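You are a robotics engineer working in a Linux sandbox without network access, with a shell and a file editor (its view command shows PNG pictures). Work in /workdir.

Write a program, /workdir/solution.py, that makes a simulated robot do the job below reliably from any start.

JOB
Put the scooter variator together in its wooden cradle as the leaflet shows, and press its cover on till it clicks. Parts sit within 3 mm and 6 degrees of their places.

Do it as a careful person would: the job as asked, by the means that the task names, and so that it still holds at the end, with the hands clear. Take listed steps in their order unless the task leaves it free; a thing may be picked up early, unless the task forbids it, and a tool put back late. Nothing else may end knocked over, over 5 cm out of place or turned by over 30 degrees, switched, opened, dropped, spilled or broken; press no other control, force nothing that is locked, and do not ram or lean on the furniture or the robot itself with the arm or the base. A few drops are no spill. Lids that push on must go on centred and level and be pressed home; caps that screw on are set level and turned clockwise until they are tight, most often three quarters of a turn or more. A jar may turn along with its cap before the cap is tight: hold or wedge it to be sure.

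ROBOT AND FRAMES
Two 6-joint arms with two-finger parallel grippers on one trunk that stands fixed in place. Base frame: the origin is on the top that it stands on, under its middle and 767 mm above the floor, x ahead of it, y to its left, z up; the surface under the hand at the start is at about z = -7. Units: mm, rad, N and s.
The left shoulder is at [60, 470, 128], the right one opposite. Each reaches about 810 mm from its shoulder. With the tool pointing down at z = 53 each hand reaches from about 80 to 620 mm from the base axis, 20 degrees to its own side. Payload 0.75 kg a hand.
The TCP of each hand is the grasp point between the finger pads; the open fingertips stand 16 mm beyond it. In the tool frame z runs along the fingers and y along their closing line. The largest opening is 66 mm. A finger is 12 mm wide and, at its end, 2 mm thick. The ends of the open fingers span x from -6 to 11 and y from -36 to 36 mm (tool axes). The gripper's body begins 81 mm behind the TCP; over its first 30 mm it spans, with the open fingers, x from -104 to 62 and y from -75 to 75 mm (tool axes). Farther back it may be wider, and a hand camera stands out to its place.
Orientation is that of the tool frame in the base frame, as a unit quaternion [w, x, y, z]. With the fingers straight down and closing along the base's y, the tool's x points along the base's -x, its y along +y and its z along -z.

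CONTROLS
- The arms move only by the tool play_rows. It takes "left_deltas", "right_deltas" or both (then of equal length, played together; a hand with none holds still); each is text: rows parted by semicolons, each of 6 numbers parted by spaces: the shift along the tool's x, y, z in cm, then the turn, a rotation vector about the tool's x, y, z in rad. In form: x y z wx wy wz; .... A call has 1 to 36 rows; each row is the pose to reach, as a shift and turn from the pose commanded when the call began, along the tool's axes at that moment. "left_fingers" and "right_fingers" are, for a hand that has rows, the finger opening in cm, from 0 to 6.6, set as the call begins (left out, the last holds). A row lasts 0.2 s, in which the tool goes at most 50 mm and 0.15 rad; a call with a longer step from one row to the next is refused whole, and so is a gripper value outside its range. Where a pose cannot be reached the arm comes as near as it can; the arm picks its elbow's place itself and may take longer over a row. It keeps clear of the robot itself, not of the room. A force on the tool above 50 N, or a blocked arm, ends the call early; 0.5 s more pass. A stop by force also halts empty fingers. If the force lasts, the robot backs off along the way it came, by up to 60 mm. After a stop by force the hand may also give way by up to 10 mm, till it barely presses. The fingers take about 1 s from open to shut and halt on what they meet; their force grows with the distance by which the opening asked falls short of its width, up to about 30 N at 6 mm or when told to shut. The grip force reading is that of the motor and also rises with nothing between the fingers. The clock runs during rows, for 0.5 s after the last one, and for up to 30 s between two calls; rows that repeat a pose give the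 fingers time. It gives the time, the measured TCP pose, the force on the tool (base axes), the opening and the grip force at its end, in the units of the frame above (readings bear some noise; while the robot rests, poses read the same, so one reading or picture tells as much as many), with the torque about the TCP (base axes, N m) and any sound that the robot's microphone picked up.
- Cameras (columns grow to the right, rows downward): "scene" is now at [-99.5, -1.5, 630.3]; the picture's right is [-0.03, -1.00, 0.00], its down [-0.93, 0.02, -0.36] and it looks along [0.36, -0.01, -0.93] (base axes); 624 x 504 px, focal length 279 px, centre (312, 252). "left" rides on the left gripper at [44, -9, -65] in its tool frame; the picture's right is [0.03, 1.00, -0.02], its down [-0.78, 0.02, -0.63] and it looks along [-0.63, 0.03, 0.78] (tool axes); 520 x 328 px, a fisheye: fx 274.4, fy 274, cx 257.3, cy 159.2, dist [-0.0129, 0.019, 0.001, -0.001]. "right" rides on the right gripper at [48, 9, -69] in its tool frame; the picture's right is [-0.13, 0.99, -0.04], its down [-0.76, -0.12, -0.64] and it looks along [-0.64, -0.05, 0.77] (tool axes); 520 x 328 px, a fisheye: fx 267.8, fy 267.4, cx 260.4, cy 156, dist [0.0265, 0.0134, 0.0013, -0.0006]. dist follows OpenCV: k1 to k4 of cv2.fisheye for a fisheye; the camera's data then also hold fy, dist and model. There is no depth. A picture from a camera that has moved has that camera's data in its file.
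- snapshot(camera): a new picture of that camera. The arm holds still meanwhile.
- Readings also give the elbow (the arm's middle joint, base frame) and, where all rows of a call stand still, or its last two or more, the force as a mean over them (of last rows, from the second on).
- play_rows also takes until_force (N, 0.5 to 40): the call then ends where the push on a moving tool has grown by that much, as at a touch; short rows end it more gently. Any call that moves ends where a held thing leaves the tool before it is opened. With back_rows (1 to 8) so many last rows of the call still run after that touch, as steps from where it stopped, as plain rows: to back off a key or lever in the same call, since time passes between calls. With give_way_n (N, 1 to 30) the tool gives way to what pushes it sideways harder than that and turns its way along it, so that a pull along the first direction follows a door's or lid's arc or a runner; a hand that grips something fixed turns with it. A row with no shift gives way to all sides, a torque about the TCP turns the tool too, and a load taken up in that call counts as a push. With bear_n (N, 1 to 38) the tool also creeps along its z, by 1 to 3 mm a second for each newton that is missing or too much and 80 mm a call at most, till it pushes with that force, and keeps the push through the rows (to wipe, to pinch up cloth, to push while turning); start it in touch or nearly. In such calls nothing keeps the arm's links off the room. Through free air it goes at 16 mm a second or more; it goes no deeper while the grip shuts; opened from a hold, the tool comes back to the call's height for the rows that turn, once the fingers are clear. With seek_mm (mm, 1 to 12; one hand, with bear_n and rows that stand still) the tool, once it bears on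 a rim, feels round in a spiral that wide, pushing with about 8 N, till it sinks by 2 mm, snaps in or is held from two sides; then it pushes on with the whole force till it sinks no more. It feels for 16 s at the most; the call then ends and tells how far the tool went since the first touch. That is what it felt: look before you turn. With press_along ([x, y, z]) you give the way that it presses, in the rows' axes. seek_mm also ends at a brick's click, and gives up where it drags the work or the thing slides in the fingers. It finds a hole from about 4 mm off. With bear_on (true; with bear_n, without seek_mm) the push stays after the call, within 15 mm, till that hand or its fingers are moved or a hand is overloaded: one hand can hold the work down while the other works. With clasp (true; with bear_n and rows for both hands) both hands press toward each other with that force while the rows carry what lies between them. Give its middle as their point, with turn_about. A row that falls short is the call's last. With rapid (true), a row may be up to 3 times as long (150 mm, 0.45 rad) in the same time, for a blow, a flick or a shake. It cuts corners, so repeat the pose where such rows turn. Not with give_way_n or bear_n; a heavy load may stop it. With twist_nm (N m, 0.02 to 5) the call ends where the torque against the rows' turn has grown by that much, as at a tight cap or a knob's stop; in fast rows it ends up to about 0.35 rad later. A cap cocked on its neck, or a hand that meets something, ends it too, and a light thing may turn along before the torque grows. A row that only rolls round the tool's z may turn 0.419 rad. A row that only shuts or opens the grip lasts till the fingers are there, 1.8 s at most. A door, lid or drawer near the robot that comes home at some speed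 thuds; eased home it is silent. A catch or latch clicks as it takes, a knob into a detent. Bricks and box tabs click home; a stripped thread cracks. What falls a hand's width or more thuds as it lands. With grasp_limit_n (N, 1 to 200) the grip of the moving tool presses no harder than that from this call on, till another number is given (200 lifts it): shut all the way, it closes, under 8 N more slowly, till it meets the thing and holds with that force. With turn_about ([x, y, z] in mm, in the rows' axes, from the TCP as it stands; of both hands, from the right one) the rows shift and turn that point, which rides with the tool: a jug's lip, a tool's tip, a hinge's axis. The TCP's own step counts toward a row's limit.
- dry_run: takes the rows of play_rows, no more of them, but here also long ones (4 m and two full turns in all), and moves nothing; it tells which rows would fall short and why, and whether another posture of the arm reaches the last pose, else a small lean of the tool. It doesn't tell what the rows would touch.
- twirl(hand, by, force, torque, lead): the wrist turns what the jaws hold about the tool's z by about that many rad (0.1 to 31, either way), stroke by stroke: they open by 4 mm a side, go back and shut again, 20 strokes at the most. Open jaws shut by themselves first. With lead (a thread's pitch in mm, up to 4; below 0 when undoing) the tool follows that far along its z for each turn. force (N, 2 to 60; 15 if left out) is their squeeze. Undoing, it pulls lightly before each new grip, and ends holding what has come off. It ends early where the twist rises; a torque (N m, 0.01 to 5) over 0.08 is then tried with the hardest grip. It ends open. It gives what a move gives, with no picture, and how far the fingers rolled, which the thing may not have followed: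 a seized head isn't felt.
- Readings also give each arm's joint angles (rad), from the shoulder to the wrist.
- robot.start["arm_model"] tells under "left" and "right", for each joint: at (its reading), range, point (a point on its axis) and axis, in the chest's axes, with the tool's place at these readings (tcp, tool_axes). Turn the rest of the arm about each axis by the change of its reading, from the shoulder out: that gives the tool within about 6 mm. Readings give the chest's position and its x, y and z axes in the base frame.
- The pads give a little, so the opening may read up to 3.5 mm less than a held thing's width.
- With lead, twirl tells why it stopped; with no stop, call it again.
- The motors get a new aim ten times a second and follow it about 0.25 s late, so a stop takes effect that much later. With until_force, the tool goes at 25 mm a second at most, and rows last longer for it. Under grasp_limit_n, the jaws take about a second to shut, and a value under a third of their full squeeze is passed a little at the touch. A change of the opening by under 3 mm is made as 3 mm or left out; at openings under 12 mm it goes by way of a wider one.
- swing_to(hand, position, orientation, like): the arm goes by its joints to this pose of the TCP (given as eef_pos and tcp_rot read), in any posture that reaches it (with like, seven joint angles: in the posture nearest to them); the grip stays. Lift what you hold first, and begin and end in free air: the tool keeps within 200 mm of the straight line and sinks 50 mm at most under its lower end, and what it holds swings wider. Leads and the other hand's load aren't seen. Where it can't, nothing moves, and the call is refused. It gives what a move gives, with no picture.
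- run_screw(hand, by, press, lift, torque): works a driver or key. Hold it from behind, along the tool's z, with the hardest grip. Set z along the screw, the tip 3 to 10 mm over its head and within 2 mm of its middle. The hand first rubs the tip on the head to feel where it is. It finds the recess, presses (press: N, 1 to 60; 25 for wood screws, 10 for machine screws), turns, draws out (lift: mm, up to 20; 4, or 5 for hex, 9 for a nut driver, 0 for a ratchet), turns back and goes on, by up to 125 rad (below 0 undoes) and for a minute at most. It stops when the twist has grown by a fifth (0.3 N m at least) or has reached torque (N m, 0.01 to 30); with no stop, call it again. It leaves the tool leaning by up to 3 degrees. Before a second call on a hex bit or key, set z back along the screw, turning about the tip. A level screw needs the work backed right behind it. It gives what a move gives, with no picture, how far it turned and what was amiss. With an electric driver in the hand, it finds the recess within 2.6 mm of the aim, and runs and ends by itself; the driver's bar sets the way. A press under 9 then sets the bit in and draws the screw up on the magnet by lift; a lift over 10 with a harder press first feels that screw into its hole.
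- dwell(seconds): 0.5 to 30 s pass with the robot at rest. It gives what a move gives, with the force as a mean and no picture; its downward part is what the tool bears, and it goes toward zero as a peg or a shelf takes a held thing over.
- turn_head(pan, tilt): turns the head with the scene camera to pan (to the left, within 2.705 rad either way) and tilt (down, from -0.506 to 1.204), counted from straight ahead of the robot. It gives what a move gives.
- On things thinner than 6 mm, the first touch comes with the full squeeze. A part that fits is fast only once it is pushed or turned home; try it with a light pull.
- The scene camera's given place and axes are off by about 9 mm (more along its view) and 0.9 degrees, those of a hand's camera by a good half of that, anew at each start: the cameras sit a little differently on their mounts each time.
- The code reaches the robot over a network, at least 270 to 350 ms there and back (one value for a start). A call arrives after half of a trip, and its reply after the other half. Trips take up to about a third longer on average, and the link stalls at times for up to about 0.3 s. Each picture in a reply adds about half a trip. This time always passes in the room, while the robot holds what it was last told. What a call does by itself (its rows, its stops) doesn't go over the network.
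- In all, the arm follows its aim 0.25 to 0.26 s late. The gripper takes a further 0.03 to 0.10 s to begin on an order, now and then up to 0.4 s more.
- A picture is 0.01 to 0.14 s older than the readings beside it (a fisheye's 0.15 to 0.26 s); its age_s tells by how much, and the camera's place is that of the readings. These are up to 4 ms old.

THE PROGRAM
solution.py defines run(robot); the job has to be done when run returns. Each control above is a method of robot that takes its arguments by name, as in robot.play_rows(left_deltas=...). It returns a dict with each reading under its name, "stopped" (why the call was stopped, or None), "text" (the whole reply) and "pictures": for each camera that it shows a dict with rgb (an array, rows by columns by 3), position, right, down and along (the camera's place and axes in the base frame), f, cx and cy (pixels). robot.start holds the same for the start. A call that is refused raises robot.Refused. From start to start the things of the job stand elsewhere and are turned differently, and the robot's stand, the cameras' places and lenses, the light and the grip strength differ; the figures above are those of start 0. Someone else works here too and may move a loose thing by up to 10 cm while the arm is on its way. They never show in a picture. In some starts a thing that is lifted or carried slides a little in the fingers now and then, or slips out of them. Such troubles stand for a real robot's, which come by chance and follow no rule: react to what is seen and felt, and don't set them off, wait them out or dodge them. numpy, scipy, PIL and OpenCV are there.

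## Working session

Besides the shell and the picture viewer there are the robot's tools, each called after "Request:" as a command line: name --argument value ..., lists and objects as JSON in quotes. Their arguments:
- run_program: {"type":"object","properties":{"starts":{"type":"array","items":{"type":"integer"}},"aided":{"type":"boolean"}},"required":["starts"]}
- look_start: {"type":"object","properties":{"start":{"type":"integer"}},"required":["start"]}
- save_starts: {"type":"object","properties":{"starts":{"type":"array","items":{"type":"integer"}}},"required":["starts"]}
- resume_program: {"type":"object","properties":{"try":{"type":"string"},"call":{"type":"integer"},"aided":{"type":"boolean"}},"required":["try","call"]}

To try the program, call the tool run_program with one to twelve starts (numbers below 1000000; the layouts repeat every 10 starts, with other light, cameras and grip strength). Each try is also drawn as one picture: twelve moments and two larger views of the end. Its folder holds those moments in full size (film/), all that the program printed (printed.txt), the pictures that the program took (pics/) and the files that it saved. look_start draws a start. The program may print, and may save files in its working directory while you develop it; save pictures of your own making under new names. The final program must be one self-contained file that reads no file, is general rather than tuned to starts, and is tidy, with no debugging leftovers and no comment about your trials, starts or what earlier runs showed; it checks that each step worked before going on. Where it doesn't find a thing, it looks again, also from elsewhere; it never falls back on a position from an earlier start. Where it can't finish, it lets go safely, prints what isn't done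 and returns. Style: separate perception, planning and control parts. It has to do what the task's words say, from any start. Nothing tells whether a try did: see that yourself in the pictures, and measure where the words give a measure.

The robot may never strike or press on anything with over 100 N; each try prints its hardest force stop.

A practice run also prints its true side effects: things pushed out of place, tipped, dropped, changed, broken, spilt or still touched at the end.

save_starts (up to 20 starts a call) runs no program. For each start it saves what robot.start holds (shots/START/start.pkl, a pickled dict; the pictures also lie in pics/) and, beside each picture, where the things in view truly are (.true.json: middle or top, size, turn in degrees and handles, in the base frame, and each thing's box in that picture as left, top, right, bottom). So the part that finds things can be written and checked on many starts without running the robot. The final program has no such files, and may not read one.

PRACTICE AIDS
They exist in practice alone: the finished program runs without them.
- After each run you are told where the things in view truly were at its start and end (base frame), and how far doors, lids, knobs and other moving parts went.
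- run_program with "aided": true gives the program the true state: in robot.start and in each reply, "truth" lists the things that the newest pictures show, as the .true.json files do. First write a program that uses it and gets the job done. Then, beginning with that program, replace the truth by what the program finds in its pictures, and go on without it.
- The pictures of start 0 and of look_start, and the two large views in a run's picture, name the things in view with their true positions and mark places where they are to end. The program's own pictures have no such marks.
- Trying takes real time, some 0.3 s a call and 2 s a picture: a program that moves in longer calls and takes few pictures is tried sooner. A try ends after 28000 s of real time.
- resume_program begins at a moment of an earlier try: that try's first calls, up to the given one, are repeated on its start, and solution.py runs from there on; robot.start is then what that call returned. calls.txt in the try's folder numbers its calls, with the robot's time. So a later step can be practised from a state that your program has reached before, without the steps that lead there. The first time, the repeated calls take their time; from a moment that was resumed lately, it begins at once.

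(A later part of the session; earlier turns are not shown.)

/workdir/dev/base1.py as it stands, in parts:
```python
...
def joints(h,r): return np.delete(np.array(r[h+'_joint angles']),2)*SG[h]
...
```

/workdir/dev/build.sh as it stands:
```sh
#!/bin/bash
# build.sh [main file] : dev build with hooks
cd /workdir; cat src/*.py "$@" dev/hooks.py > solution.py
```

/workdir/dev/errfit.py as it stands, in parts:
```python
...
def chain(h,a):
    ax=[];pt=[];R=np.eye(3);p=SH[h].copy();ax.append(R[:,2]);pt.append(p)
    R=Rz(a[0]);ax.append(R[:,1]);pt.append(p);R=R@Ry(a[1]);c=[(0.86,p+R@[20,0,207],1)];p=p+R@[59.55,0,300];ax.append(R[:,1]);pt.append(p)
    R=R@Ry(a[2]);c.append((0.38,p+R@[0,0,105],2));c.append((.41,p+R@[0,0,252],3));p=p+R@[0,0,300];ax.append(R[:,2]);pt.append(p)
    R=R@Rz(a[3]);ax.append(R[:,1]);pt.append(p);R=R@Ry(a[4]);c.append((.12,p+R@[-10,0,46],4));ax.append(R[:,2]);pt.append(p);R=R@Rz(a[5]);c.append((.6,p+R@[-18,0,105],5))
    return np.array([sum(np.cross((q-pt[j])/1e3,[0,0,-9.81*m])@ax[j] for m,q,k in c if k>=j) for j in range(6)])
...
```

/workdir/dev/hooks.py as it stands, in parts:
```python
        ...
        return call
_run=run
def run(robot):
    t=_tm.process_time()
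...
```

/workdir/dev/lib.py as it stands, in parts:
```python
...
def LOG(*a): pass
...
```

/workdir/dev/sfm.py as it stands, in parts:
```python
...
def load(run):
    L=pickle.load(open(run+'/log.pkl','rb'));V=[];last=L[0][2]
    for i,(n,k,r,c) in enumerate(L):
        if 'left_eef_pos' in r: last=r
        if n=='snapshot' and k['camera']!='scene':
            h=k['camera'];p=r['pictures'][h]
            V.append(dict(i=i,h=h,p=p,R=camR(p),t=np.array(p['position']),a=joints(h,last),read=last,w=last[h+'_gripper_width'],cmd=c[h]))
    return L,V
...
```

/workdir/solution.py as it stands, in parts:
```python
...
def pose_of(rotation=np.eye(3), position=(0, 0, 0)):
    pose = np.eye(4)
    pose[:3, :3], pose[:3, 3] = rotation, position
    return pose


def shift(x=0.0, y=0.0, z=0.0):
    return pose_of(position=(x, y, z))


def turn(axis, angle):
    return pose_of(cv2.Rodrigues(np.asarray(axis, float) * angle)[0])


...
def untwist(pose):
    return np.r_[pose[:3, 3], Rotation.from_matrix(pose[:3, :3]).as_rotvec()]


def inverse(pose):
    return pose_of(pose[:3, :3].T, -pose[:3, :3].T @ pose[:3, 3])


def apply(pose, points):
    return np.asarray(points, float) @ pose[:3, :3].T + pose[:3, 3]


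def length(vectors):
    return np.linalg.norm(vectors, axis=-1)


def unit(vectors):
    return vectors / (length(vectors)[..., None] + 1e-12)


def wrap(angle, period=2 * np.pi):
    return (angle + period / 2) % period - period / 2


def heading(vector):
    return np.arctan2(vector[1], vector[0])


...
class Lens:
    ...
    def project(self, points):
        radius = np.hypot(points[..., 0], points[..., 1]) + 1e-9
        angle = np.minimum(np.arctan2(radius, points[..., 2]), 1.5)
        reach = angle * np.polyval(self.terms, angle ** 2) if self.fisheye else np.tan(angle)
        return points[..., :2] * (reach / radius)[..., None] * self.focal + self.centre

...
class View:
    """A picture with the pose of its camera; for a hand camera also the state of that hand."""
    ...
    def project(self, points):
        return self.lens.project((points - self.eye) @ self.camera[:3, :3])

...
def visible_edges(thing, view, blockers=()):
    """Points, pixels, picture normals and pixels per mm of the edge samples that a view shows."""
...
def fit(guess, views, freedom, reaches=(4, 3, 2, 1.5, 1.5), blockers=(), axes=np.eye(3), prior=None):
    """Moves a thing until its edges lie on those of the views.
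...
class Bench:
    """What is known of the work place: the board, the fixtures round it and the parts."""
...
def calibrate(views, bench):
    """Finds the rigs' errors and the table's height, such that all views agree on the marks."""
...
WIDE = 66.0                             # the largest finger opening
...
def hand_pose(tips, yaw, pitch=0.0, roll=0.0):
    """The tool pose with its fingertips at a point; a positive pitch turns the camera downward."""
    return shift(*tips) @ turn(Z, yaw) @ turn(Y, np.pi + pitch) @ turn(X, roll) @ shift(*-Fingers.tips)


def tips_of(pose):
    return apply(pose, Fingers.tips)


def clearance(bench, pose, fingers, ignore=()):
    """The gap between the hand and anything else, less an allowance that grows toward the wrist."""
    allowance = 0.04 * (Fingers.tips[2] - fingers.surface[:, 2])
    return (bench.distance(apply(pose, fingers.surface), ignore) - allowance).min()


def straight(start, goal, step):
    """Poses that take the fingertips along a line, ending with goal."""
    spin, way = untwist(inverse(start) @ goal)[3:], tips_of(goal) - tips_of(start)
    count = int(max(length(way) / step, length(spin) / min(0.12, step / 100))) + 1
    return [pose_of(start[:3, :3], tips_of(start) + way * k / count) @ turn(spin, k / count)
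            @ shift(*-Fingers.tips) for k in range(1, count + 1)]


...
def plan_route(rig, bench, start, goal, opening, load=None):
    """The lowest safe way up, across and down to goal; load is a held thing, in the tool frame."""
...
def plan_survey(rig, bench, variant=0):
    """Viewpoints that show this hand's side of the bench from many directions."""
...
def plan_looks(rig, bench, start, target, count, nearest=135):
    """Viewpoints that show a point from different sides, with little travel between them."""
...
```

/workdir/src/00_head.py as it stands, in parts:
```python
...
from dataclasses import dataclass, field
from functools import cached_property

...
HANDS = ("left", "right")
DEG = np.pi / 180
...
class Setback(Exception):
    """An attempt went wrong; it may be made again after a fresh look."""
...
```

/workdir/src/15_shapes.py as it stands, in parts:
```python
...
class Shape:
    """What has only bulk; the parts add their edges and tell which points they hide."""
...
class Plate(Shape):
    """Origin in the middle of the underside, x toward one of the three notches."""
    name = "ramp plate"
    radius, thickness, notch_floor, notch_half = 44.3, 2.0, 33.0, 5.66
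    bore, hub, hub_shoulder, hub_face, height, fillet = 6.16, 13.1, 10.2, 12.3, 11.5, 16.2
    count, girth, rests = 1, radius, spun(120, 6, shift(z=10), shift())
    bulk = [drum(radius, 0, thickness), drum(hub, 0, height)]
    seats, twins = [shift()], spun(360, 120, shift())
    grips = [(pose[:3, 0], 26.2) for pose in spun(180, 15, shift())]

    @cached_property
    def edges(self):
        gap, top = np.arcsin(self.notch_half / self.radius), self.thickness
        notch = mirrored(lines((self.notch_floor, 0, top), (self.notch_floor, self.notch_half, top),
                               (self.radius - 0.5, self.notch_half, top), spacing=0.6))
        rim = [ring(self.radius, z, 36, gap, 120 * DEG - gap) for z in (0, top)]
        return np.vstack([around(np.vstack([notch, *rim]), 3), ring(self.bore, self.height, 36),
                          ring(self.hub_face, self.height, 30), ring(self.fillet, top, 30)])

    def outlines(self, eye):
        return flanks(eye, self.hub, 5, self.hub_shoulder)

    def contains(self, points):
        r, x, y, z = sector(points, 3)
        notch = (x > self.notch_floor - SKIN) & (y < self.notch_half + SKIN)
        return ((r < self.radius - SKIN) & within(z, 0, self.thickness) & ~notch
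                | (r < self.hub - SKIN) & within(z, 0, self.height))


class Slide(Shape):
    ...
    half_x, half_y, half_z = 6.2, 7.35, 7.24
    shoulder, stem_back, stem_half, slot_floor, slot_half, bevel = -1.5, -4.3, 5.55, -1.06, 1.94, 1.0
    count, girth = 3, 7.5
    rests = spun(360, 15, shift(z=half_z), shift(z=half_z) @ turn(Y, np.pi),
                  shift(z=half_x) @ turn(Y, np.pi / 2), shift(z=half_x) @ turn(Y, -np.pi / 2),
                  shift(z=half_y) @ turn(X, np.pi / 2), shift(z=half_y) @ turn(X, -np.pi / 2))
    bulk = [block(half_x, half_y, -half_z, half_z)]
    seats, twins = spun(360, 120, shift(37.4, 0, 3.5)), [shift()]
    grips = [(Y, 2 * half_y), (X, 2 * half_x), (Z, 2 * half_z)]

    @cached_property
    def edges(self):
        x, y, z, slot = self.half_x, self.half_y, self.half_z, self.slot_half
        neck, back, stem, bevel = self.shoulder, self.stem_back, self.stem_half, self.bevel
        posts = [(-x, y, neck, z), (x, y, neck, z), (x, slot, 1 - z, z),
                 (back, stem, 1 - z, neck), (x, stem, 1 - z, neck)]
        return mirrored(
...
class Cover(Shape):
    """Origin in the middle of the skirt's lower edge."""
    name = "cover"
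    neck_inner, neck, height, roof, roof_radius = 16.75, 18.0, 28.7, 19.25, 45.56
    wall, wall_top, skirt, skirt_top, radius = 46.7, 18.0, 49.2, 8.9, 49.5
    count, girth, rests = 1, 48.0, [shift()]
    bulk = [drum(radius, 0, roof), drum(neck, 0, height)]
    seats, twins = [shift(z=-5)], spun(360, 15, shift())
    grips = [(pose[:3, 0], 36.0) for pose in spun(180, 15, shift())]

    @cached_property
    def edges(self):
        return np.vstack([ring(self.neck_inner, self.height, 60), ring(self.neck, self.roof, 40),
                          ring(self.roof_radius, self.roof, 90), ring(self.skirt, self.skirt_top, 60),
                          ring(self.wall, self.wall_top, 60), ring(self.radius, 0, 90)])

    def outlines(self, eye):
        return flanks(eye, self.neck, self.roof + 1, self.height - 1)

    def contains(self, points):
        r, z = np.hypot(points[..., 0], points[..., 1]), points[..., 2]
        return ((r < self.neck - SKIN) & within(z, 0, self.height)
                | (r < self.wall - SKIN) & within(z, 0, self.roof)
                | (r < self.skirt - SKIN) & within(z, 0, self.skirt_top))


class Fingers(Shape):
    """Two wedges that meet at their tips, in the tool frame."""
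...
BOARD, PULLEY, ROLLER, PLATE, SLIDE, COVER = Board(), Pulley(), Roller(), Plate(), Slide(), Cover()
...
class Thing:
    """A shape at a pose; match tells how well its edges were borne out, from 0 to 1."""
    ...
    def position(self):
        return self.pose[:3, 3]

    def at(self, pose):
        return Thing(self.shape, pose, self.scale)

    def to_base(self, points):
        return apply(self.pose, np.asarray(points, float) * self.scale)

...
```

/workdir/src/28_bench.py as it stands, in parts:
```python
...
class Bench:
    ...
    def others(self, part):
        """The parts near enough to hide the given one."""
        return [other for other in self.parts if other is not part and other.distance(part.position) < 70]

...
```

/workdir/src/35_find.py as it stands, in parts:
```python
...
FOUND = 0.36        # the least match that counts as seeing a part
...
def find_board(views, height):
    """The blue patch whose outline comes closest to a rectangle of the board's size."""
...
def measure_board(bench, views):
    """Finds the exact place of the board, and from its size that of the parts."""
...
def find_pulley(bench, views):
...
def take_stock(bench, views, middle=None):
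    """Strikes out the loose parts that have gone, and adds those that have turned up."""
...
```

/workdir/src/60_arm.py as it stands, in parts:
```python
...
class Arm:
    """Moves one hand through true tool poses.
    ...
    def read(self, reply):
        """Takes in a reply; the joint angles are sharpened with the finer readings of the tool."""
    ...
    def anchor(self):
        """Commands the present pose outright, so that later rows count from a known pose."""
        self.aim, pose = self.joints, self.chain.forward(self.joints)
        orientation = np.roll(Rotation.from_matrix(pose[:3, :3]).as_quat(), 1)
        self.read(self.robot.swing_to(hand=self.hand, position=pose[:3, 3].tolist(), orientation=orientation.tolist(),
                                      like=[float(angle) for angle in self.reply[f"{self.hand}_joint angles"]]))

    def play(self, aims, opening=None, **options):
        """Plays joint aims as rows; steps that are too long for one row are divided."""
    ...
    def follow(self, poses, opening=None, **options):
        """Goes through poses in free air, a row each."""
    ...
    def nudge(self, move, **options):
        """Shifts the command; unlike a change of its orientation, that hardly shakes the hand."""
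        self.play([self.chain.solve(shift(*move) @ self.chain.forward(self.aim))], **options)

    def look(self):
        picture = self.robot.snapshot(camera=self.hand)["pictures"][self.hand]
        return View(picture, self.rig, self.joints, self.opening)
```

```bash
cd /workdir; export OMP_NUM_THREADS=1 OPENBLAS_NUM_THREADS=1
python - <<'E'
s=open('src/15_shapes.py').read()
s=s.replace("    grips = [(pose[:3, 0], 26.2)","    pinch, grips = 7.4, [(pose[:3, 0], 26.2)")
s=s.replace("    grips = [(pose[:3, 0], 36.0)","    pinch, grips = 23.2, [(pose[:3, 0], 36.0)")
s=s.replace("    grips = [(Y, 2 * half_y)","    pinch, grips = 2.9, [(Y, 2 * half_y)")
open('src/15_shapes.py','w').write(s)
s=open('src/60_arm.py').read()
s=s.replace('''    def look(self):''','''    def creep(self, point, goal, step=2.5, push=3.0):
        """Lowers a point of the tool frame to goal in small steps, steering it along the plumb line.

        Ends early when the command has gone push mm deeper than the hand; returns the height left.
        """
        outward = turn(Z, self.joints[0])[:3, 0]
        axes = np.array([outward, np.cross(Z, outward), Z])
        miss, lost = axes @ (apply(self.pose, point) - goal), 0.0
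        side, level = np.sign(self.aim[0] - self.joints[0]), miss[2]
        while miss[2] > 0.5 and lost < push:
            stride = min(step, max(level, 0))
            level -= stride
            sideways = -0.6 * miss[1] * (abs(miss[1]) > 0.25)
            if sideways * side < 0:
                side, sideways = -side, sideways - side
            sink = np.clip(0.6 * (miss[2] - level) + 0.4 * stride, 1.1, 1.3 * step)
            self.nudge(axes.T @ np.clip((-0.35 * miss[0], sideways, -sink), -10, 10))
            before, miss = miss[2], axes @ (apply(self.pose, point) - goal)
            lost = max(0.0, lost + sink - 1.5 * (before - miss[2]))
            LOG('      creep',miss,'sink %.1f lost %.1f'%(sink,lost),self.reply[self.hand+'_wrist_force'])
        return miss[2]

    def set_fingers(self, opening, **options):
        self.play([self.aim], opening, **options)

    def look(self):''')
open('src/60_arm.py','w').write(s)
E
cat > src/55_transfer.py <<'E'
HOVER = 32.0        # the height from which parts are looked at, picked up and put down


@dataclass
class Transfer:
    """A way to move a part: the hand, its pose and opening for the grasp, and the part's pose at the end."""
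    rig: Rig
    part: Thing
    grasp: np.ndarray
    width: float
    opening: float
    goal: np.ndarray


def grasps(part):
    """Tool poses that pinch a part between opposite sides, with the width between them."""
    for (axis, width), side, pitch in itertools.product(part.shape.grips, (1, -1), range(-40, 49, 8)):
        across = side * part.pose[:3, :3] @ axis
        if abs(across[2]) < 0.35:
            down = unit(across * across[2] - Z)
            rotation = pose_of(np.c_[np.cross(across, down), across, down]) @ turn(Y, pitch * DEG)
            if part.shape is ROLLER:
                tips = part.position - 2.5 * rotation[:3, 2]
            else:
                tips = part.to_base(part.shape.pinch * Z) + (4 * length(rotation[:2, 2]) - 1.4) * Z
            yield shift(*tips) @ rotation @ shift(*-Fingers.tips), width * part.scale


def strain(rig, pose):
    """How awkward a working pose is: tilted, or near the end of the arm's range."""
    if pose[2, 2] > -0.62 or abs(pose[2, 1]) > 0.35:
        return np.inf
    room = min(rig.room(pose), rig.room(shift(z=1.5 * HOVER) @ pose))
    return 4 * (1 + pose[2, 2]) + 3 * max(0, 0.5 - room) if room > 0.1 else np.inf


def plan_transfer(rigs, bench, part, goals):
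    """The easiest way to bring a part to one of the goal poses, or None; the first rig is preferred."""
    @cache
    def hand(opening):
        return Fingers(opening)

    def cramp(pose, opening):
        gap = clearance(bench, pose, hand(opening), [part])
        return 0.3 * max(0, 3 - gap) if gap > 0.6 else np.inf

    best, least = None, np.inf
    starts = [(strain(rig, grasp) + 0.3 * rank, rig, grasp, width)
              for rank, rig in enumerate(rigs) for grasp, width in grasps(part)]
    for cost, rig, grasp, width in sorted(starts, key=lambda start: start[0]):
        if cost >= least:
            break
        more, opening = min((cramp(grasp, width + spare) + 2 / spare, width + spare) for spare in (4.0, 9.0))
        for goal in goals if cost + more < least else ():
            end = goal @ inverse(part.pose) @ grasp
            total = cost + more + 1.5 * strain(rig, end)
            if total < least and (total := total + cramp(end, width + 3)) < least:
                best, least = Transfer(rig, part, grasp, width, opening, goal), total
    return best


def seat_pose(pulley, seat):
    return pulley.pose @ pose_of(seat[:3, :3], seat[:3, 3] * pulley.scale)


E
sed -i 's/from functools import cached_property/from functools import cache, cached_property/' src/00_head.py
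cat > src/70_job.py <<'E'
# ======================================================================================
# Control: the job
# ======================================================================================

class Job:
    def __init__(self, robot):
        self.robot, self.bench = robot, None
        self.arms = {hand: Arm(robot, hand) for hand in HANDS}
        self.arm = self.arms["left"]

    @property
    def rigs(self):
        return sorted((arm.rig for arm in self.arms.values()), key=lambda rig: rig is not self.arm.rig)

    # ---- getting about

    def travel(self, goal, opening=None):
        arm = self.arm
        route = plan_route(arm.rig, self.bench, arm.pose, goal, max(arm.opening, opening or 0), arm.load)
        if route is None:
            raise Setback(f"the {arm.hand} hand found no free way")
        arm.follow(route, opening)

    def park(self):
        self.travel(hand_pose(self.arm.chain.shoulder + (230, 0, 45), 0), WIDE)

    def use(self, hand):
        if hand != self.arm.hand:
            self.park()
            self.arm = self.arms[hand]

    def look_from(self, poses):
        views = []
        for pose in poses:
            try:
                self.travel(pose, WIDE)
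                views.append(self.arm.look())
            except Setback as setback:
                LOG(setback)
        return views

    # ---- finding things

    def survey(self, variant=0):
        views = []
        for hand in reversed(HANDS):
            self.use(hand)
            views += self.look_from(plan_survey(self.arm.rig, self.bench, variant))
        return views

    def prepare(self):
        board = find_board([View(self.robot.start["pictures"]["scene"])], 5.0)
        self.bench = Bench(board, [rig.chain.shoulder for rig in self.rigs])
        for arm in self.arms.values():
            arm.anchor()
        views = self.survey()
        calibrate(views, self.bench)
        measure_board(self.bench, views)
        self.bench.pulley = find_pulley(self.bench, views)
        take_stock(self.bench, views)
        pulley = self.bench.pulley
        self.bench.pulley = fit(pulley, self.look_at(pulley.position, 3), (1, 1, 1, 0.005, 0.005, 0.02))
        LOG('pulley',untwist(inverse(pulley.pose)@self.bench.pulley.pose)*K6,self.bench.pulley.match,len(self.bench.loose))

    def look_at(self, point, count, nearest=135):
        return self.look_from(plan_looks(self.arm.rig, self.bench, self.arm.pose, point, count, nearest))

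    # ---- moving things

    def pick(self, move):
        self.use(move.rig.hand)
        arm, bench = self.arm, self.bench
        self.travel(shift(z=HOVER) @ move.grasp, move.opening)
        view = arm.look()
        part = fit(move.part, [view], (2, 2, 0.3, 0, 0, 0.1), blockers=bench.others(move.part))
        LOG('  hover',untwist(inverse(move.part.pose)@part.pose)*K6,'%.2f'%part.match);SHOW('hover',view,part)
        if part.match < FOUND:
            raise Setback(f"the {part.shape.name} is no longer where it was")
        grasp = part.pose @ inverse(move.part.pose) @ move.grasp
        arm.follow(straight(arm.pose, shift(z=12) @ grasp, 7))
        arm.creep(Fingers.tips, tips_of(grasp), 4)
        before = arm.pose
        arm.set_fingers(0)
        LOG('  grip',arm.opening,move.width,arm.reply[arm.hand+'_finger_force'],untwist(inverse(before)@arm.pose)*K6)
        bench.loose.remove(move.part)
        if not -5 < arm.opening - move.width < 1.5:
            raise Setback(f"the fingers missed the {part.shape.name}")
        hold = inverse(grasp) @ part.pose
        hold[[0, 2], 3] = apply(inverse(arm.pose), part.position)[[0, 2]]
        arm.load = part.at(hold)
        arm.follow(straight(arm.pose, shift(z=20) @ arm.pose, 7))

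    def place(self, move):
        arm, bench = self.arm, self.bench
        self.travel(shift(z=HOVER) @ move.goal @ inverse(arm.load.pose))
        view = arm.look()
        held = fit(arm.load.at(arm.pose @ arm.load.pose), [view], (1, 0.3, 1, 0.02, 0.1, 0.02), axes=arm.pose[:3, :3])
        pulley = fit(bench.pulley, [view], (1, 1, 0.1, 0, 0, 0.02), blockers=[held, *bench.fitted])
        LOG('  held',(held.position-apply(arm.pose,arm.load.position))@arm.pose[:3,:3],untwist(inverse(arm.pose)@held.pose@inverse(arm.load.pose))[3:]/DEG,'%.2f'%held.match,'pulley',pulley.position-bench.pulley.position,'%.2f'%(untwist(inverse(bench.pulley.pose)@pulley.pose)[5]/DEG),'%.2f'%pulley.match)
        SHOW('held',view,held,pulley,*bench.fitted)
        goal = pulley.pose @ inverse(bench.pulley.pose) @ move.goal
        arm.load = held.at(inverse(arm.pose) @ held.pose)
        arm.follow(straight(arm.pose, shift(z=22) @ goal @ inverse(arm.load.pose), 5))
        left = arm.creep(arm.load.position, goal[:3, 3])
        SHOW('down',arm.look(),arm.load.at(arm.pose@arm.load.pose),pulley,*bench.fitted)
        arm.load = None
        arm.set_fingers(move.width + 3)
        arm.follow(straight(arm.pose, shift(z=HOVER + 10) @ arm.pose, 7))
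        view = arm.look()
        part = fit(held.at(goal), [view], (3, 3, 3, 0.05, 0.05, 0.1), (8, 6, 4, 3, 2, 1.5), blockers=[pulley, *bench.fitted])
        LOG('  placed left %.1f'%left,REL(bench.pulley,part),'%.2f'%part.match,TRUTH(part.shape.name));SHOW('placed',view,part,pulley,*bench.fitted)
        return part

    def fit_all(self, shape):
        bench = self.bench
        for seat in shape.seats[sum(part.shape is shape for part in bench.fitted):]:
            goals = [shift(z=3 * (shape is ROLLER)) @ seat_pose(bench.pulley, seat) @ twin for twin in shape.twins]
            part = next(part for part in bench.loose if part.shape is shape)
            move = plan_transfer(self.rigs, bench, part, goals)
            LOG(shape.name,part.position,DESCRIBE(move))
            self.pick(move)
            bench.fitted.append(self.place(move))
            CHECKPOINT(self)

    def run(self):
        if self.bench is None:
            self.prepare()
            CHECKPOINT(self)
        for shape in (ROLLER, PLATE, SLIDE, COVER):
            self.fit_all(shape)
        self.park()


def run(robot):
    RESUME(robot).run()
E
python - <<'E'
s=open('/workdir/dev/hooks.py').read()
s=s.replace("_run=run\n",'''K6=np.repeat([1,1/DEG],3)
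_SH={s.name:s for s in (PULLEY,ROLLER,PLATE,SLIDE,COVER)}
def SHOW(tag,view,*things):
    _os.makedirs('show',exist_ok=True);t=things[0];u=view.project(t.position);half=max(55,(t.shape.girth+10)*275/length(view.eye-t.position));s=200/half
    M=np.array([[s,0,200-s*u[0]],[0,s,200-s*u[1]]]);im=cv2.warpAffine(view.rgb[...,::-1].copy(),M,(400,400),flags=cv2.INTER_CUBIC)
    for th,col in zip(things[:2],((0,0,255),(0,255,0))):
        for p in visible_edges(th,view,[o for o in things if o is not th])[1][::2 if th.shape is SLIDE else 1]:
            q=M@[p[0],p[1],1];cv2.circle(im,(int(q[0]*16),int(q[1]*16)),14,col,-1,cv2.LINE_AA,4)
    cv2.putText(im,'%d %s'%(_R[0].n,tag),(3,15),0,.5,(0,255,255),1);cv2.imwrite('show/%04d_%s.jpg'%(_R[0].n,tag),im)
def REL(pulley,part):
    p=inverse(pulley.pose)@part.pose;a=heading(p[:3,3])
    return 'r %.2f a %.1f z %.2f yaw %.1f tilt %.1f'%(length(p[:2,3])/pulley.scale,a/DEG,p[2,3]/pulley.scale,(heading(p[:,1])/DEG-90),np.arcsin(p[2,1] if part.shape is ROLLER else length(p[:2,2]))/DEG)
def TRUTH(name):
    T=_R[0].truth or [];P=[t for t in T if 'pulley' in t['name']]
    if P: _R[0].pulley=P[0]
    P=vars(_R[0]).get('pulley');out='truth'
    for t in T if P else ():
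        d=np.subtract(t.get('centre',(0,0,0)),P['centre'])
        if name in t['name'] and length(d[:2])<50: out+=' (r%.1f a%.0f z%.0f y%.0f t%s)'%(length(d[:2]),wrap(heading(d)/DEG-P['yaw']-30,360),d[2]-9.5,wrap(t['yaw']-P['yaw']-30,360),t.get('tilt'))
    return out+(' pyaw %s'%P['yaw'] if P else '')
def DESCRIBE(m):
    if m is None: return None
    f=lambda p:'yaw %.0f pitch %.0f room %.2f'%(heading(p[:,1])/DEG-90,np.arcsin(p[2,0])/DEG,m.rig.room(p))
    return '%s %s -> %s w %.1f/%.1f'%(m.rig.hand,f(m.grasp),f(m.goal@inverse(m.part.pose)@m.grasp),m.width,m.opening)
def _enc(x):
    if isinstance(x,Thing): return ('T',getattr(x.shape,'name','board' if x.shape is BOARD else None),x.shape.bulk,x.pose,x.scale,x.match)
    return [_enc(y) for y in x] if isinstance(x,list) else x
def _dec(x):
    if isinstance(x,tuple) and x[0]=='T': return Thing(dict(_SH,board=BOARD).get(x[1]) or Shape(*x[2]),*x[3:])
    return [_dec(y) for y in x] if isinstance(x,list) else x
def CHECKPOINT(job):
    r=_R[0];_os.makedirs('ck',exist_ok=True)
    d=dict(start={k:(v if k!='pictures' else {h:dict(p,rgb=p['rgb'][:2,:2]) for h,p in v.items()}) for k,v in r.start.items()},hand=job.arm.hand,bench={k:_enc(v) for k,v in vars(job.bench).items()},
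        arms={h:({k:_enc(v) for k,v in vars(a).items() if k not in('robot','rig','chain')},{k:vars(a.rig)[k] for k in('errors','mount','base')}) for h,a in job.arms.items()})
    _pk.dump(d,open('ck/%d.pkl'%r.n,'wb'));LOG('CHECKPOINT')
def RESUME(robot):
    d=globals().get('_STATE')
    if not d: return Job(robot)
    import base64;d=_pk.loads(base64.b64decode(d));robot.start=d['start'];robot.n=globals()['_N'];job=Job(robot)
    job.bench=Bench.__new__(Bench);vars(job.bench).update({k:_dec(v) for k,v in d['bench'].items()});job.arm=job.arms[d['hand']]
    for h,(a,g) in d['arms'].items(): vars(job.arms[h]).update({k:_dec(v) for k,v in a.items()});vars(job.arms[h].rig).update(g)
    return job
_run=run
''')
open('/workdir/dev/hooks.py','w').write(s)
E
cat > dev/resume.sh <<'E'
#!/bin/bash
# resume.sh RUN CALL [x.py]: dev build that starts from a checkpoint
cd /workdir; r=$1; n=$2; shift 2; dev/build.sh "$@"; echo "_N=$n;_STATE='$(base64 -w0 runs/$r/ck/$n.pkl)'" >> solution.py
E
chmod +x dev/resume.sh; cat > dev/t.py <<'E'
from lib import *
exec(open('dev/hooks.py').read().split('_run=run')[0]);LOG=print
for r in ['012_start35','012_start38','012_start50']:
    views,bench,rigs,st=survey(r);measure_board(bench,views)
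    P=[Thing(_SH[n],p,s) for n,p,s in pickle.load(open(f'runs/{r}/found.pkl','rb'))];bench.pulley=P[0];bench.loose=P[1:]
    for shape in (ROLLER,PLATE,SLIDE,COVER):
        for seat in shape.seats:
            t=time.time();goals = [shift(z=3 * (shape is ROLLER)) @ seat_pose(bench.pulley, seat) @ twin for twin in shape.twins]
            part = next(part for part in bench.loose if part.shape is shape)
            move = plan_transfer(list(rigs.values()), bench, part, goals);print(r[-2:],shape.name,part.position.round(),DESCRIBE(move),round(time.time()-t,1))
            bench.loose.remove(part);bench.fitted.append(part.at(seat_pose(bench.pulley, seat)))
E
python dev/t.py
```

```text
35 roller [202. 113.  15.] left yaw -108 pitch 0 room 0.78 -> yaw -89 pitch 10 room 0.66 w 14.0/23.0 0.5
35 roller [230. 216.  14.] left yaw -180 pitch -0 room 0.69 -> yaw -29 pitch 10 room 0.66 w 14.0/23.0 0.5
35 roller [289. 169.  15.] left yaw -90 pitch 0 room 0.76 -> yaw 31 pitch 10 room 0.70 w 14.0/23.0 0.4
35 roller [200.  44.  15.] left yaw -105 pitch 0 room 0.77 -> yaw -89 pitch -10 room 0.73 w 14.0/23.0 0.5
35 roller [229. 265.  15.] left yaw -183 pitch 0 room 0.66 -> yaw -209 pitch 10 room 0.52 w 14.0/23.0 0.4
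35 roller [230. 167.  14.] left yaw -180 pitch 0 room 0.72 -> yaw 31 pitch -10 room 0.70 w 14.0/23.0 0.5
35 ramp plate [245. -98.  15.] right yaw -253 pitch -8 room 0.69 -> yaw 61 pitch -9 room 0.49 w 26.9/35.9 0.6
35 slide piece [378. 254.  13.] left yaw -49 pitch 0 room 0.78 -> yaw -119 pitch 1 room 0.78 w 15.1/24.1 0.1
35 slide piece [288. 258.  13.] left yaw -102 pitch 0 room 0.70 -> yaw -179 pitch 0 room 0.78 w 15.1/24.1 0.1
35 slide piece [289. 217.  14.] left yaw -251 pitch 0 room 0.34 -> yaw -59 pitch -0 room 0.58 w 15.1/24.1 0.1
35 cover [ 350. -160.    6.] right yaw -165 pitch 8 room 0.57 -> yaw -149 pitch 8 room 0.50 w 37.0/46.0 0.7
38 roller [215. 269.  15.] left yaw -8 pitch -0 room 0.64 -> yaw -83 pitch 10 room 0.68 w 13.8/22.8 0.3
38 roller [225. 206.  14.] left yaw -4 pitch -0 room 0.65 -> yaw -23 pitch 10 room 0.69 w 13.8/22.8 0.4
38 roller [152. 248.  14.] left yaw -137 pitch 0 room 0.62 -> yaw 37 pitch 10 room 0.74 w 13.8/22.8 0.3
38 roller [251. 164.  14.] left yaw 12 pitch 0 room 0.73 -> yaw -83 pitch -10 room 0.76 w 13.8/22.8 0.4
38 roller [187. 204.  14.] left yaw -85 pitch -0 room 0.66 -> yaw -203 pitch 10 room 0.72 w 13.8/22.8 0.3
38 roller [193. 157.  14.] left yaw 9 pitch 0 room 0.69 -> yaw -143 pitch 10 room 0.72 w 13.8/22.8 0.4
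38 ramp plate [232. -68.  16.] left yaw -219 pitch 8 room 0.49 -> yaw 37 pitch 7 room 0.76 w 26.5/35.5 0.5
38 slide piece [181. 273.  14.] left yaw -181 pitch 0 room 0.62 -> yaw 67 pitch -0 room 0.83 w 14.9/23.9 0.1
38 slide piece [355.  45.  13.] left yaw -76 pitch 0 room 0.55 -> yaw 7 pitch 0 room 0.78 w 14.9/23.9 0.1
38 slide piece [258. 337.   1.] left yaw -104 pitch 0 room 0.58 -> yaw -53 pitch -0 room 0.62 w 14.9/23.9 0.1
38 cover [ 350. -153.    6.] right yaw -165 pitch 8 room 0.58 -> yaw -68 pitch 8 room 0.53 w 36.4/45.4 0.5
50 roller [284. 229.  14.] left yaw -3 pitch 0 room 0.69 -> yaw -91 pitch 10 room 0.55 w 13.6/22.6 0.3
50 roller [373. 275.  14.] left yaw -25 pitch 0 room 0.74 -> yaw -31 pitch 10 room 0.55 w 13.6/22.6 0.3
50 roller [245. 235.  14.] left yaw -2 pitch -0 room 0.64 -> yaw 29 pitch 10 room 0.61 w 13.6/22.6 0.3
50 roller [244. 169.  14.] left yaw -1 pitch 0 room 0.69 -> yaw -91 pitch -10 room 0.64 w 13.6/22.6 0.4
50 roller [244. 140.  14.] left yaw -182 pitch 0 room 0.74 -> yaw -211 pitch 10 room 0.54 w 13.6/22.6 0.3
50 roller [301. 139.  14.] left yaw -181 pitch 0 room 0.80 -> yaw -151 pitch 10 room 0.60 w 13.6/22.6 0.4
50 ramp plate [ 248. -103.   15.] right yaw -16 pitch 8 room 0.86 -> yaw -46 pitch 8 room 0.50 w 26.1/35.1 0.6
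50 slide piece [325. 176.  13.] left yaw -13 pitch -0 room 0.76 -> yaw 59 pitch -1 room 0.68 w 14.7/23.7 0.1
50 slide piece [175.  96.  -0.] None 0.2
50 slide piece [173.  70.   0.] None 0.3
50 cover [ 332. -178.    5.] right yaw -270 pitch 8 room 0.86 -> yaw -46 pitch 8 room 0.51 w 35.9/44.9 0.5
```

```bash
cd /workdir; dev/build.sh; python -c "import solution"
```

```text
(no output)
```

Request:
run_program --starts '[45,48]' --aided true

```text
start 45: the program ran to its end; ended at 300 s after 177 calls; force stops 0; side effects: none; picture: runs/013_start45/film.png
truly, at the start (base frame, mm): yellow roller middle [203.0, 114.0, 14.0], turned 73.0 degrees; yellow roller middle [230.0, 217.0, 14.0], turned 1.0 degrees; yellow roller middle [231.0, 168.0, 14.0], turned 1.0 degrees; yellow roller middle [290.0, 169.0, 14.0], turned -89.0 degrees; yellow roller middle [229.0, 266.0, 14.0], turned -1.0 degrees; yellow roller middle [202.0, 44.0, 14.0], turned -103.0 degrees; ramp plate middle [249.0, -98.0, 21.0], turned 78.0 degrees; slide piece middle [289.0, 218.0, 12.0], turned 109.0 degrees; slide piece middle [378.0, 256.0, 12.0], turned 131.0 degrees; slide piece middle [288.0, 259.0, 12.0], turned -99.0 degrees; variator cover middle [355.0, -159.0, 20.0], turned -80.0 degrees; variator pulley middle [292.0, 52.0, 27.0], turned -89.0 degrees; blue parts board middle [292.0, 52.0, 6.0], turned -89.0 degrees; variator leaflet middle [527.0, 49.0, 116.0], turned -87.0 degrees; rag middle [275.0, -384.0, 12.0], its own corners [[270.0, -373.0, 3.0], [302.0, -399.0, -6.0], [435.0, -366.0, -5.0], [210.0, -305.0, -1.0]], 45% lying open
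truly, at the end (base frame, mm): yellow roller middle [283.0, 23.0, 28.0], turned -93.0 degrees; yellow roller middle [235.0, 159.0, 14.0], turned -4.0 degrees; yellow roller middle [281.0, -28.0, 28.0], turned -95.0 degrees; yellow roller middle [291.0, 116.0, 14.0], turned -93.0 degrees; yellow roller middle [261.0, 10.0, 28.0], turned 149.0 degrees; yellow roller middle [259.0, -15.0, 28.0], turned -152.0 degrees; ramp plate middle [224.0, -163.0, 19.0], turned 73.0 degrees; slide piece middle [294.0, 156.0, 13.0], turned 71.0 degrees; slide piece middle [295.0, 207.0, 13.0], turned -9.0 degrees; variator cover middle [326.0, -218.0, 20.0], turned -85.0 degrees; variator pulley middle [282.0, -3.0, 27.0], turned -92.0 degrees; blue parts board middle [283.0, -3.0, 6.0], turned -94.0 degrees; rag middle [277.0, -388.0, 13.0], its own corners [[271.0, -373.0, 2.0], [302.0, -401.0, -6.0], [436.0, -370.0, -6.0], [211.0, -327.0, 0.0]], 43% lying open; variator leaflet middle [527.0, 49.0, 116.0], turned -87.0 degrees
EXC 
    ~~~~~~~~~^^^^^^^^^^^^^^^^^^^^^^^^^^^^^^^^^^^^^^
  File "solution.py", line 1316, in play
    raise Setback(f"the {self.hand} arm stopped: {reason}")
<run_path>.Setback: the left arm stopped: stopped in row 13 (left hand): the held thing left the tool; the commanded pose is now the measured one

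start 48: the program ran to its end; ended at 292 s after 165 calls; force stops 0; side effects: black rag was pushed out of place; va board was pushed out of place; picture: runs/013_start48/film.png
truly, at the start (base frame, mm): yellow roller middle [149.0, 246.0, 14.0], turned -137.0 degrees; yellow roller middle [184.0, 202.0, 14.0], turned -83.0 degrees; yellow roller middle [189.0, 155.0, 14.0], turned -173.0 degrees; yellow roller middle [212.0, 267.0, 14.0], turned 172.0 degrees; yellow roller middle [221.0, 204.0, 14.0], turned 175.0 degrees; yellow roller middle [247.0, 161.0, 14.0], turned 11.0 degrees; ramp plate middle [225.0, -71.0, 21.0], turned -99.0 degrees; slide piece middle [178.0, 271.0, 12.0], turned 179.0 degrees; slide piece middle [256.0, 334.0, 1.0], turned -105.0 degrees; slide piece middle [349.0, 41.0, 12.0], turned 105.0 degrees; variator cover middle [342.0, -157.0, 20.0], turned 9.0 degrees; rag middle [283.0, -389.0, 12.0], its own corners [[277.0, -379.0, 3.0], [311.0, -401.0, -6.0], [440.0, -356.0, -5.0], [211.0, -316.0, -1.0]], 45% lying open; drive plate middle [647.0, -282.0, 12.0], turned -69.0 degrees; variator leaflet middle [487.0, 53.0, 117.0], turned -84.0 degrees
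truly, at the end (base frame, mm): yellow roller middle [315.0, -149.0, 28.0], turned -146.0 degrees; yellow roller middle [260.0, 22.0, 14.0], turned -84.0 degrees; yellow roller middle [265.0, -26.0, 14.0], turned -174.0 degrees; yellow roller middle [333.0, -110.0, 28.0], turned 96.0 degrees; yellow roller middle [312.0, -124.0, 28.0], turned -24.0 degrees; yellow roller middle [323.0, -20.0, 14.0], turned 6.0 degrees; ramp plate middle [300.0, -251.0, 21.0], turned -100.0 degrees; slide piece middle [254.0, 90.0, 12.0], turned 179.0 degrees; slide piece middle [256.0, 334.0, 1.0], turned -105.0 degrees; slide piece middle [425.0, -141.0, 12.0], turned 104.0 degrees; variator cover middle [417.0, -339.0, 20.0], turned 9.0 degrees; rag middle [308.0, -459.0, 8.0], its own corners [[292.0, -438.0, 5.0], [331.0, -468.0, -6.0], [462.0, -416.0, -6.0], [274.0, -424.0, -2.0]], 43% lying open; variator leaflet middle [524.0, 53.0, 117.0], turned -84.0 degrees; variator pulley middle [335.0, -134.0, 27.0], turned -84.0 degrees; blue parts board middle [336.0, -135.0, 6.0], turned -84.0 degrees; drive plate middle [647.0, -282.0, 12.0], turned -69.0 degrees
EXC     self.fit_all(shape)
    ~~~~~~~~~~~~^^^^^^^
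  File "solution.py", line 1485, in fit_all
    self.pick(move)
    ~~~~~~~~~^^^^^^
  File "solution.py", line 1442, in pick
    raise Setback(f"the {part.shape.name} is no longer where it was")
<run_path>.Setback: the roller is no longer where it was
```

```bash
cd /workdir; grep -v cand runs/013_start48/log.txt | grep -v "^ " | cut -c1-210 | head -70
```

```text
[66 145] pulley [ 0.11 -0.04 -0.05 -0.1   0.58 -0.06] 0.7925249850786265 11
[66 145] CHECKPOINT
[66 145] roller [214.3  268.84  15.99] left yaw -187 pitch 0 room 0.65 -> yaw -83 pitch 10 room 0.69 w 13.7/22.7
[68 150]   hover [-0.31  0.1   0.18 -0.    0.01 -0.51] 0.94
[70 154]       creep [0.01 0.65 8.85] sink 4.0 lost 0.0 [0.9, -0.5, 3.5]
[71 155]       creep [0.07 0.55 5.41] sink 3.9 lost 0.0 [0.5, -1.9, 3.5]
[72 156]       creep [1.04 0.61 1.35] sink 4.3 lost 0.0 [0.4, -0.6, 2.9]
[73 157]       creep [-0.72  0.58 -0.55] sink 1.2 lost 0.0 [1.3, -1.5, 3.1]
[74 158]   grip 13.0 13.707968525815986 32.9 [ 0.09  0.12  0.12  0.22  0.33 -0.14]
[77 164]   held [-0.34 -0.06  0.6 ] [ 0.09  0.01 -0.18] 0.88 pulley [ 0.15 -0.13 -0.05] -0.03 0.81
[79 167]       creep [-0.03  0.36 19.48] sink 2.5 lost 0.7 [1.3, -1.8, 2.5]
[80 168]       creep [-1.22  0.4  15.94] sink 3.2 lost 0.0 [1.2, -1.5, 2.6]
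[81 169]       creep [-0.93  0.36 13.03] sink 2.7 lost 0.0 [-0.6, 0.5, 2.2]
[82 170]       creep [-0.2   0.37 11.27] sink 2.4 lost 0.0 [0.9, -1.2, 3.2]
[83 171]       creep [-0.17  0.31  8.58] sink 2.9 lost 0.0 [1.3, -1.5, 3.2]
[84 172]       creep [-0.2   0.21  4.95] sink 2.8 lost 0.0 [0.7, -2.3, 3.4]
[85 174]       creep [-0.5   0.07  3.45] sink 2.1 lost 0.0 [1.4, -2.2, 3.2]
[86 174]       creep [-0.15 -0.01  0.23] sink 2.7 lost 0.0 [0.3, -1.4, 2.8]
[90 179]   placed left 0.2 r 26.56 a 32.6 z 6.73 yaw -149.0 tilt -1.5 0.87 truth (r25.2 a150 z-8 y149 t90) pyaw -83.0
[90 179] CHECKPOINT
[90 179] roller [224.43 205.35  14.85] left yaw -5 pitch 16 room 0.89 -> yaw -203 pitch 16 room 0.66 w 13.7/22.7
[92 184]   hover [ 0.2   0.12  0.14 -0.   -0.    0.15] 0.92
[94 188]       creep [ 0.1  -0.13 11.05] sink 4.0 lost 0.0 [1.5, -1.2, 3.1]
[95 189]       creep [0.19 0.49 5.96] sink 4.7 lost 0.0 [1.5, -1.4, 3.2]
[96 190]       creep [0.36 0.02 1.62] sink 4.0 lost 0.0 [2.0, -0.7, 2.3]
[97 191]       creep [ 0.39 -0.24 -0.26] sink 1.8 lost 0.0 [1.0, -1.9, 3.2]
[98 192]   grip 13.0 13.707968525815986 33.3 [0.38 0.37 0.78 0.05 0.04 0.02]
[101 201]   held [ 0.03 -0.01  1.72] [-0.04  0.   -0.06] 0.88 pulley [-0.27 -0.32 -0.01] 0.07 0.91
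[103 204]       creep [-1.32 -0.15 19.2 ] sink 2.5 lost 0.0 [0.3, -2.4, 3.1]
[104 205]       creep [-0.61 -0.09 16.55] sink 2.3 lost 0.0 [1.1, -2.7, 2.5]
[105 206]       creep [-0.58 -0.2  14.28] sink 2.2 lost 0.0 [0.5, -1.4, 2.8]
[106 207]       creep [ 0.15 -0.25 11.86] sink 2.4 lost 0.0 [0.6, -1.3, 2.7]
[107 208]       creep [-0.06 -0.24  9.87] sink 2.4 lost 0.0 [-0.4, -1.7, 3.9]
[108 210]       creep [-0.26 -0.06  7.35] sink 2.7 lost 0.0 [-0.1, -0.9, 3.0]
[109 210]       creep [0.59 0.03 3.74] sink 2.7 lost 0.0 [0.6, -0.4, 3.8]
[110 212]       creep [ 0.38 -0.05  1.7 ] sink 2.0 lost 0.0 [0.4, -0.9, 3.7]
[111 213]       creep [ 0.56 -0.23  0.04] sink 1.8 lost 0.0 [1.0, -0.8, 3.5]
[115 217]   placed left 0.0 r 22.90 a 90.6 z -2.37 yaw -263.2 tilt -4.0 0.76 truth (r25.2 a150 z-8 y149 t90) (r24.7 a-148 z-8 y29 t90) pyaw -83.0
[115 217] CHECKPOINT
[115 217] roller [151.53 247.3   16.17] left yaw 44 pitch -8 room 0.70 -> yaw 37 pitch -8 room 0.70 w 13.7/22.7
[117 226]   hover [-0.2   0.2   0.16 -0.   -0.   -0.5 ] 0.94
[119 230]       creep [0.58 0.41 8.24] sink 4.0 lost 0.0 [1.3, -1.1, 3.0]
[120 231]       creep [0.58 0.38 4.36] sink 4.4 lost 0.0 [0.5, -1.2, 2.3]
[121 232]       creep [ 0.69 -0.44  0.11] sink 4.0 lost 0.0 [0.1, -0.6, 3.1]
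[122 233]   grip 13.0 13.707968525815986 33.4 [-0.05  0.18  0.45 -0.1  -0.06  0.  ]
[125 238]   held [-0.11 -0.03  0.41] [-0.01  0.02 -0.05] 0.84 pulley [-0.13 -0.63  0.01] 0.34 0.78
[127 240]       creep [-0.62 -0.07 18.81] sink 2.5 lost 0.0 [1.0, -1.9, 3.5]
[128 242]       creep [-0.42 -0.11 16.93] sink 2.4 lost 0.0 [0.6, -0.9, 3.8]
[129 243]       creep [-0.07 -0.18 13.53] sink 2.8 lost 0.0 [-0.1, -0.1, 1.9]
[130 244]       creep [ 0.13 -0.27 12.01] sink 2.2 lost 0.0 [1.7, -3.1, 3.0]
[131 245]       creep [-0.86 -0.12  8.26] sink 2.8 lost 0.0 [0.5, -1.6, 4.1]
[132 246]       creep [-0.44 -0.15  6.62] sink 2.1 lost 0.0 [0.3, -0.7, 2.1]
[133 247]       creep [ 0.59 -0.22  3.68] sink 2.6 lost 0.0 [0.4, -1.4, 3.2]
[134 248]       creep [-0.48 -0.21  0.63] sink 2.3 lost 0.0 [0.4, -2.0, 3.4]
[135 249]       creep [-0.6  -0.14 -1.13] sink 1.1 lost 0.0 [0.0, 0.4, 1.9]
[139 253]   placed left -1.1 r 33.50 a 150.6 z 5.81 yaw -29.9 tilt -1.8 0.73 truth (r25.0 a-89 z-8 y-91 t90) (r25.1 a149 z-8 y151 t90) (r26.0 a-149 z-8 y30 t90) pyaw -84.0
[139 253] CHECKPOINT
[139 253] roller [187.18 203.52  15.3 ] left yaw -84 pitch 0 room 0.66 -> yaw -83 pitch -0 room 0.66 w 13.7/22.7
[141 259]   hover [ 0.57  0.18  0.13  0.   -0.    1.45] 0.90
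[143 262]       creep [0.59 0.26 9.69] sink 4.0 lost 0.0 [0.6, -1.0, 2.8]
[144 263]       creep [0.   0.26 5.98] sink 4.4 lost 0.0 [0.4, -1.6, 2.9]
[145 264]       creep [ 0.94 -0.33  0.54] sink 4.5 lost 0.0 [0.4, -1.5, 3.4]
[146 265]       creep [ 0.16 -0.19 -0.5 ] sink 1.1 lost 0.0 [0.5, -2.1, 2.8]
[147 267]   grip 13.0 13.707968525815986 32.9 [0.26 0.52 0.16 0.   0.03 0.09]
[150 272]   held [ 0.25 -0.09 -0.39] [-0.21 -0.    0.31] 0.90 pulley [ 0.3  -0.21  0.01] -0.18 0.05
[152 275]       creep [-1.03 -0.81 17.13] sink 2.5 lost 0.0 [-1.7, 1.9, -3.8]
[153 276]       creep [-0.3  -0.76 13.36] sink 2.9 lost 0.0 [-1.9, 3.5, -4.0]
[154 277]       creep [ 0.09 -0.66 12.48] sink 2.1 lost 0.8 [-2.2, 0.9, -3.2]
[155 278]       creep [ 0.57 -0.22  9.5 ] sink 3.1 lost 0.0 [-1.3, 0.9, -4.2]
[156 279]       creep [ 0.39 -0.18  6.75] sink 2.8 lost 0.0 [-0.6, -0.2, -4.0]
```

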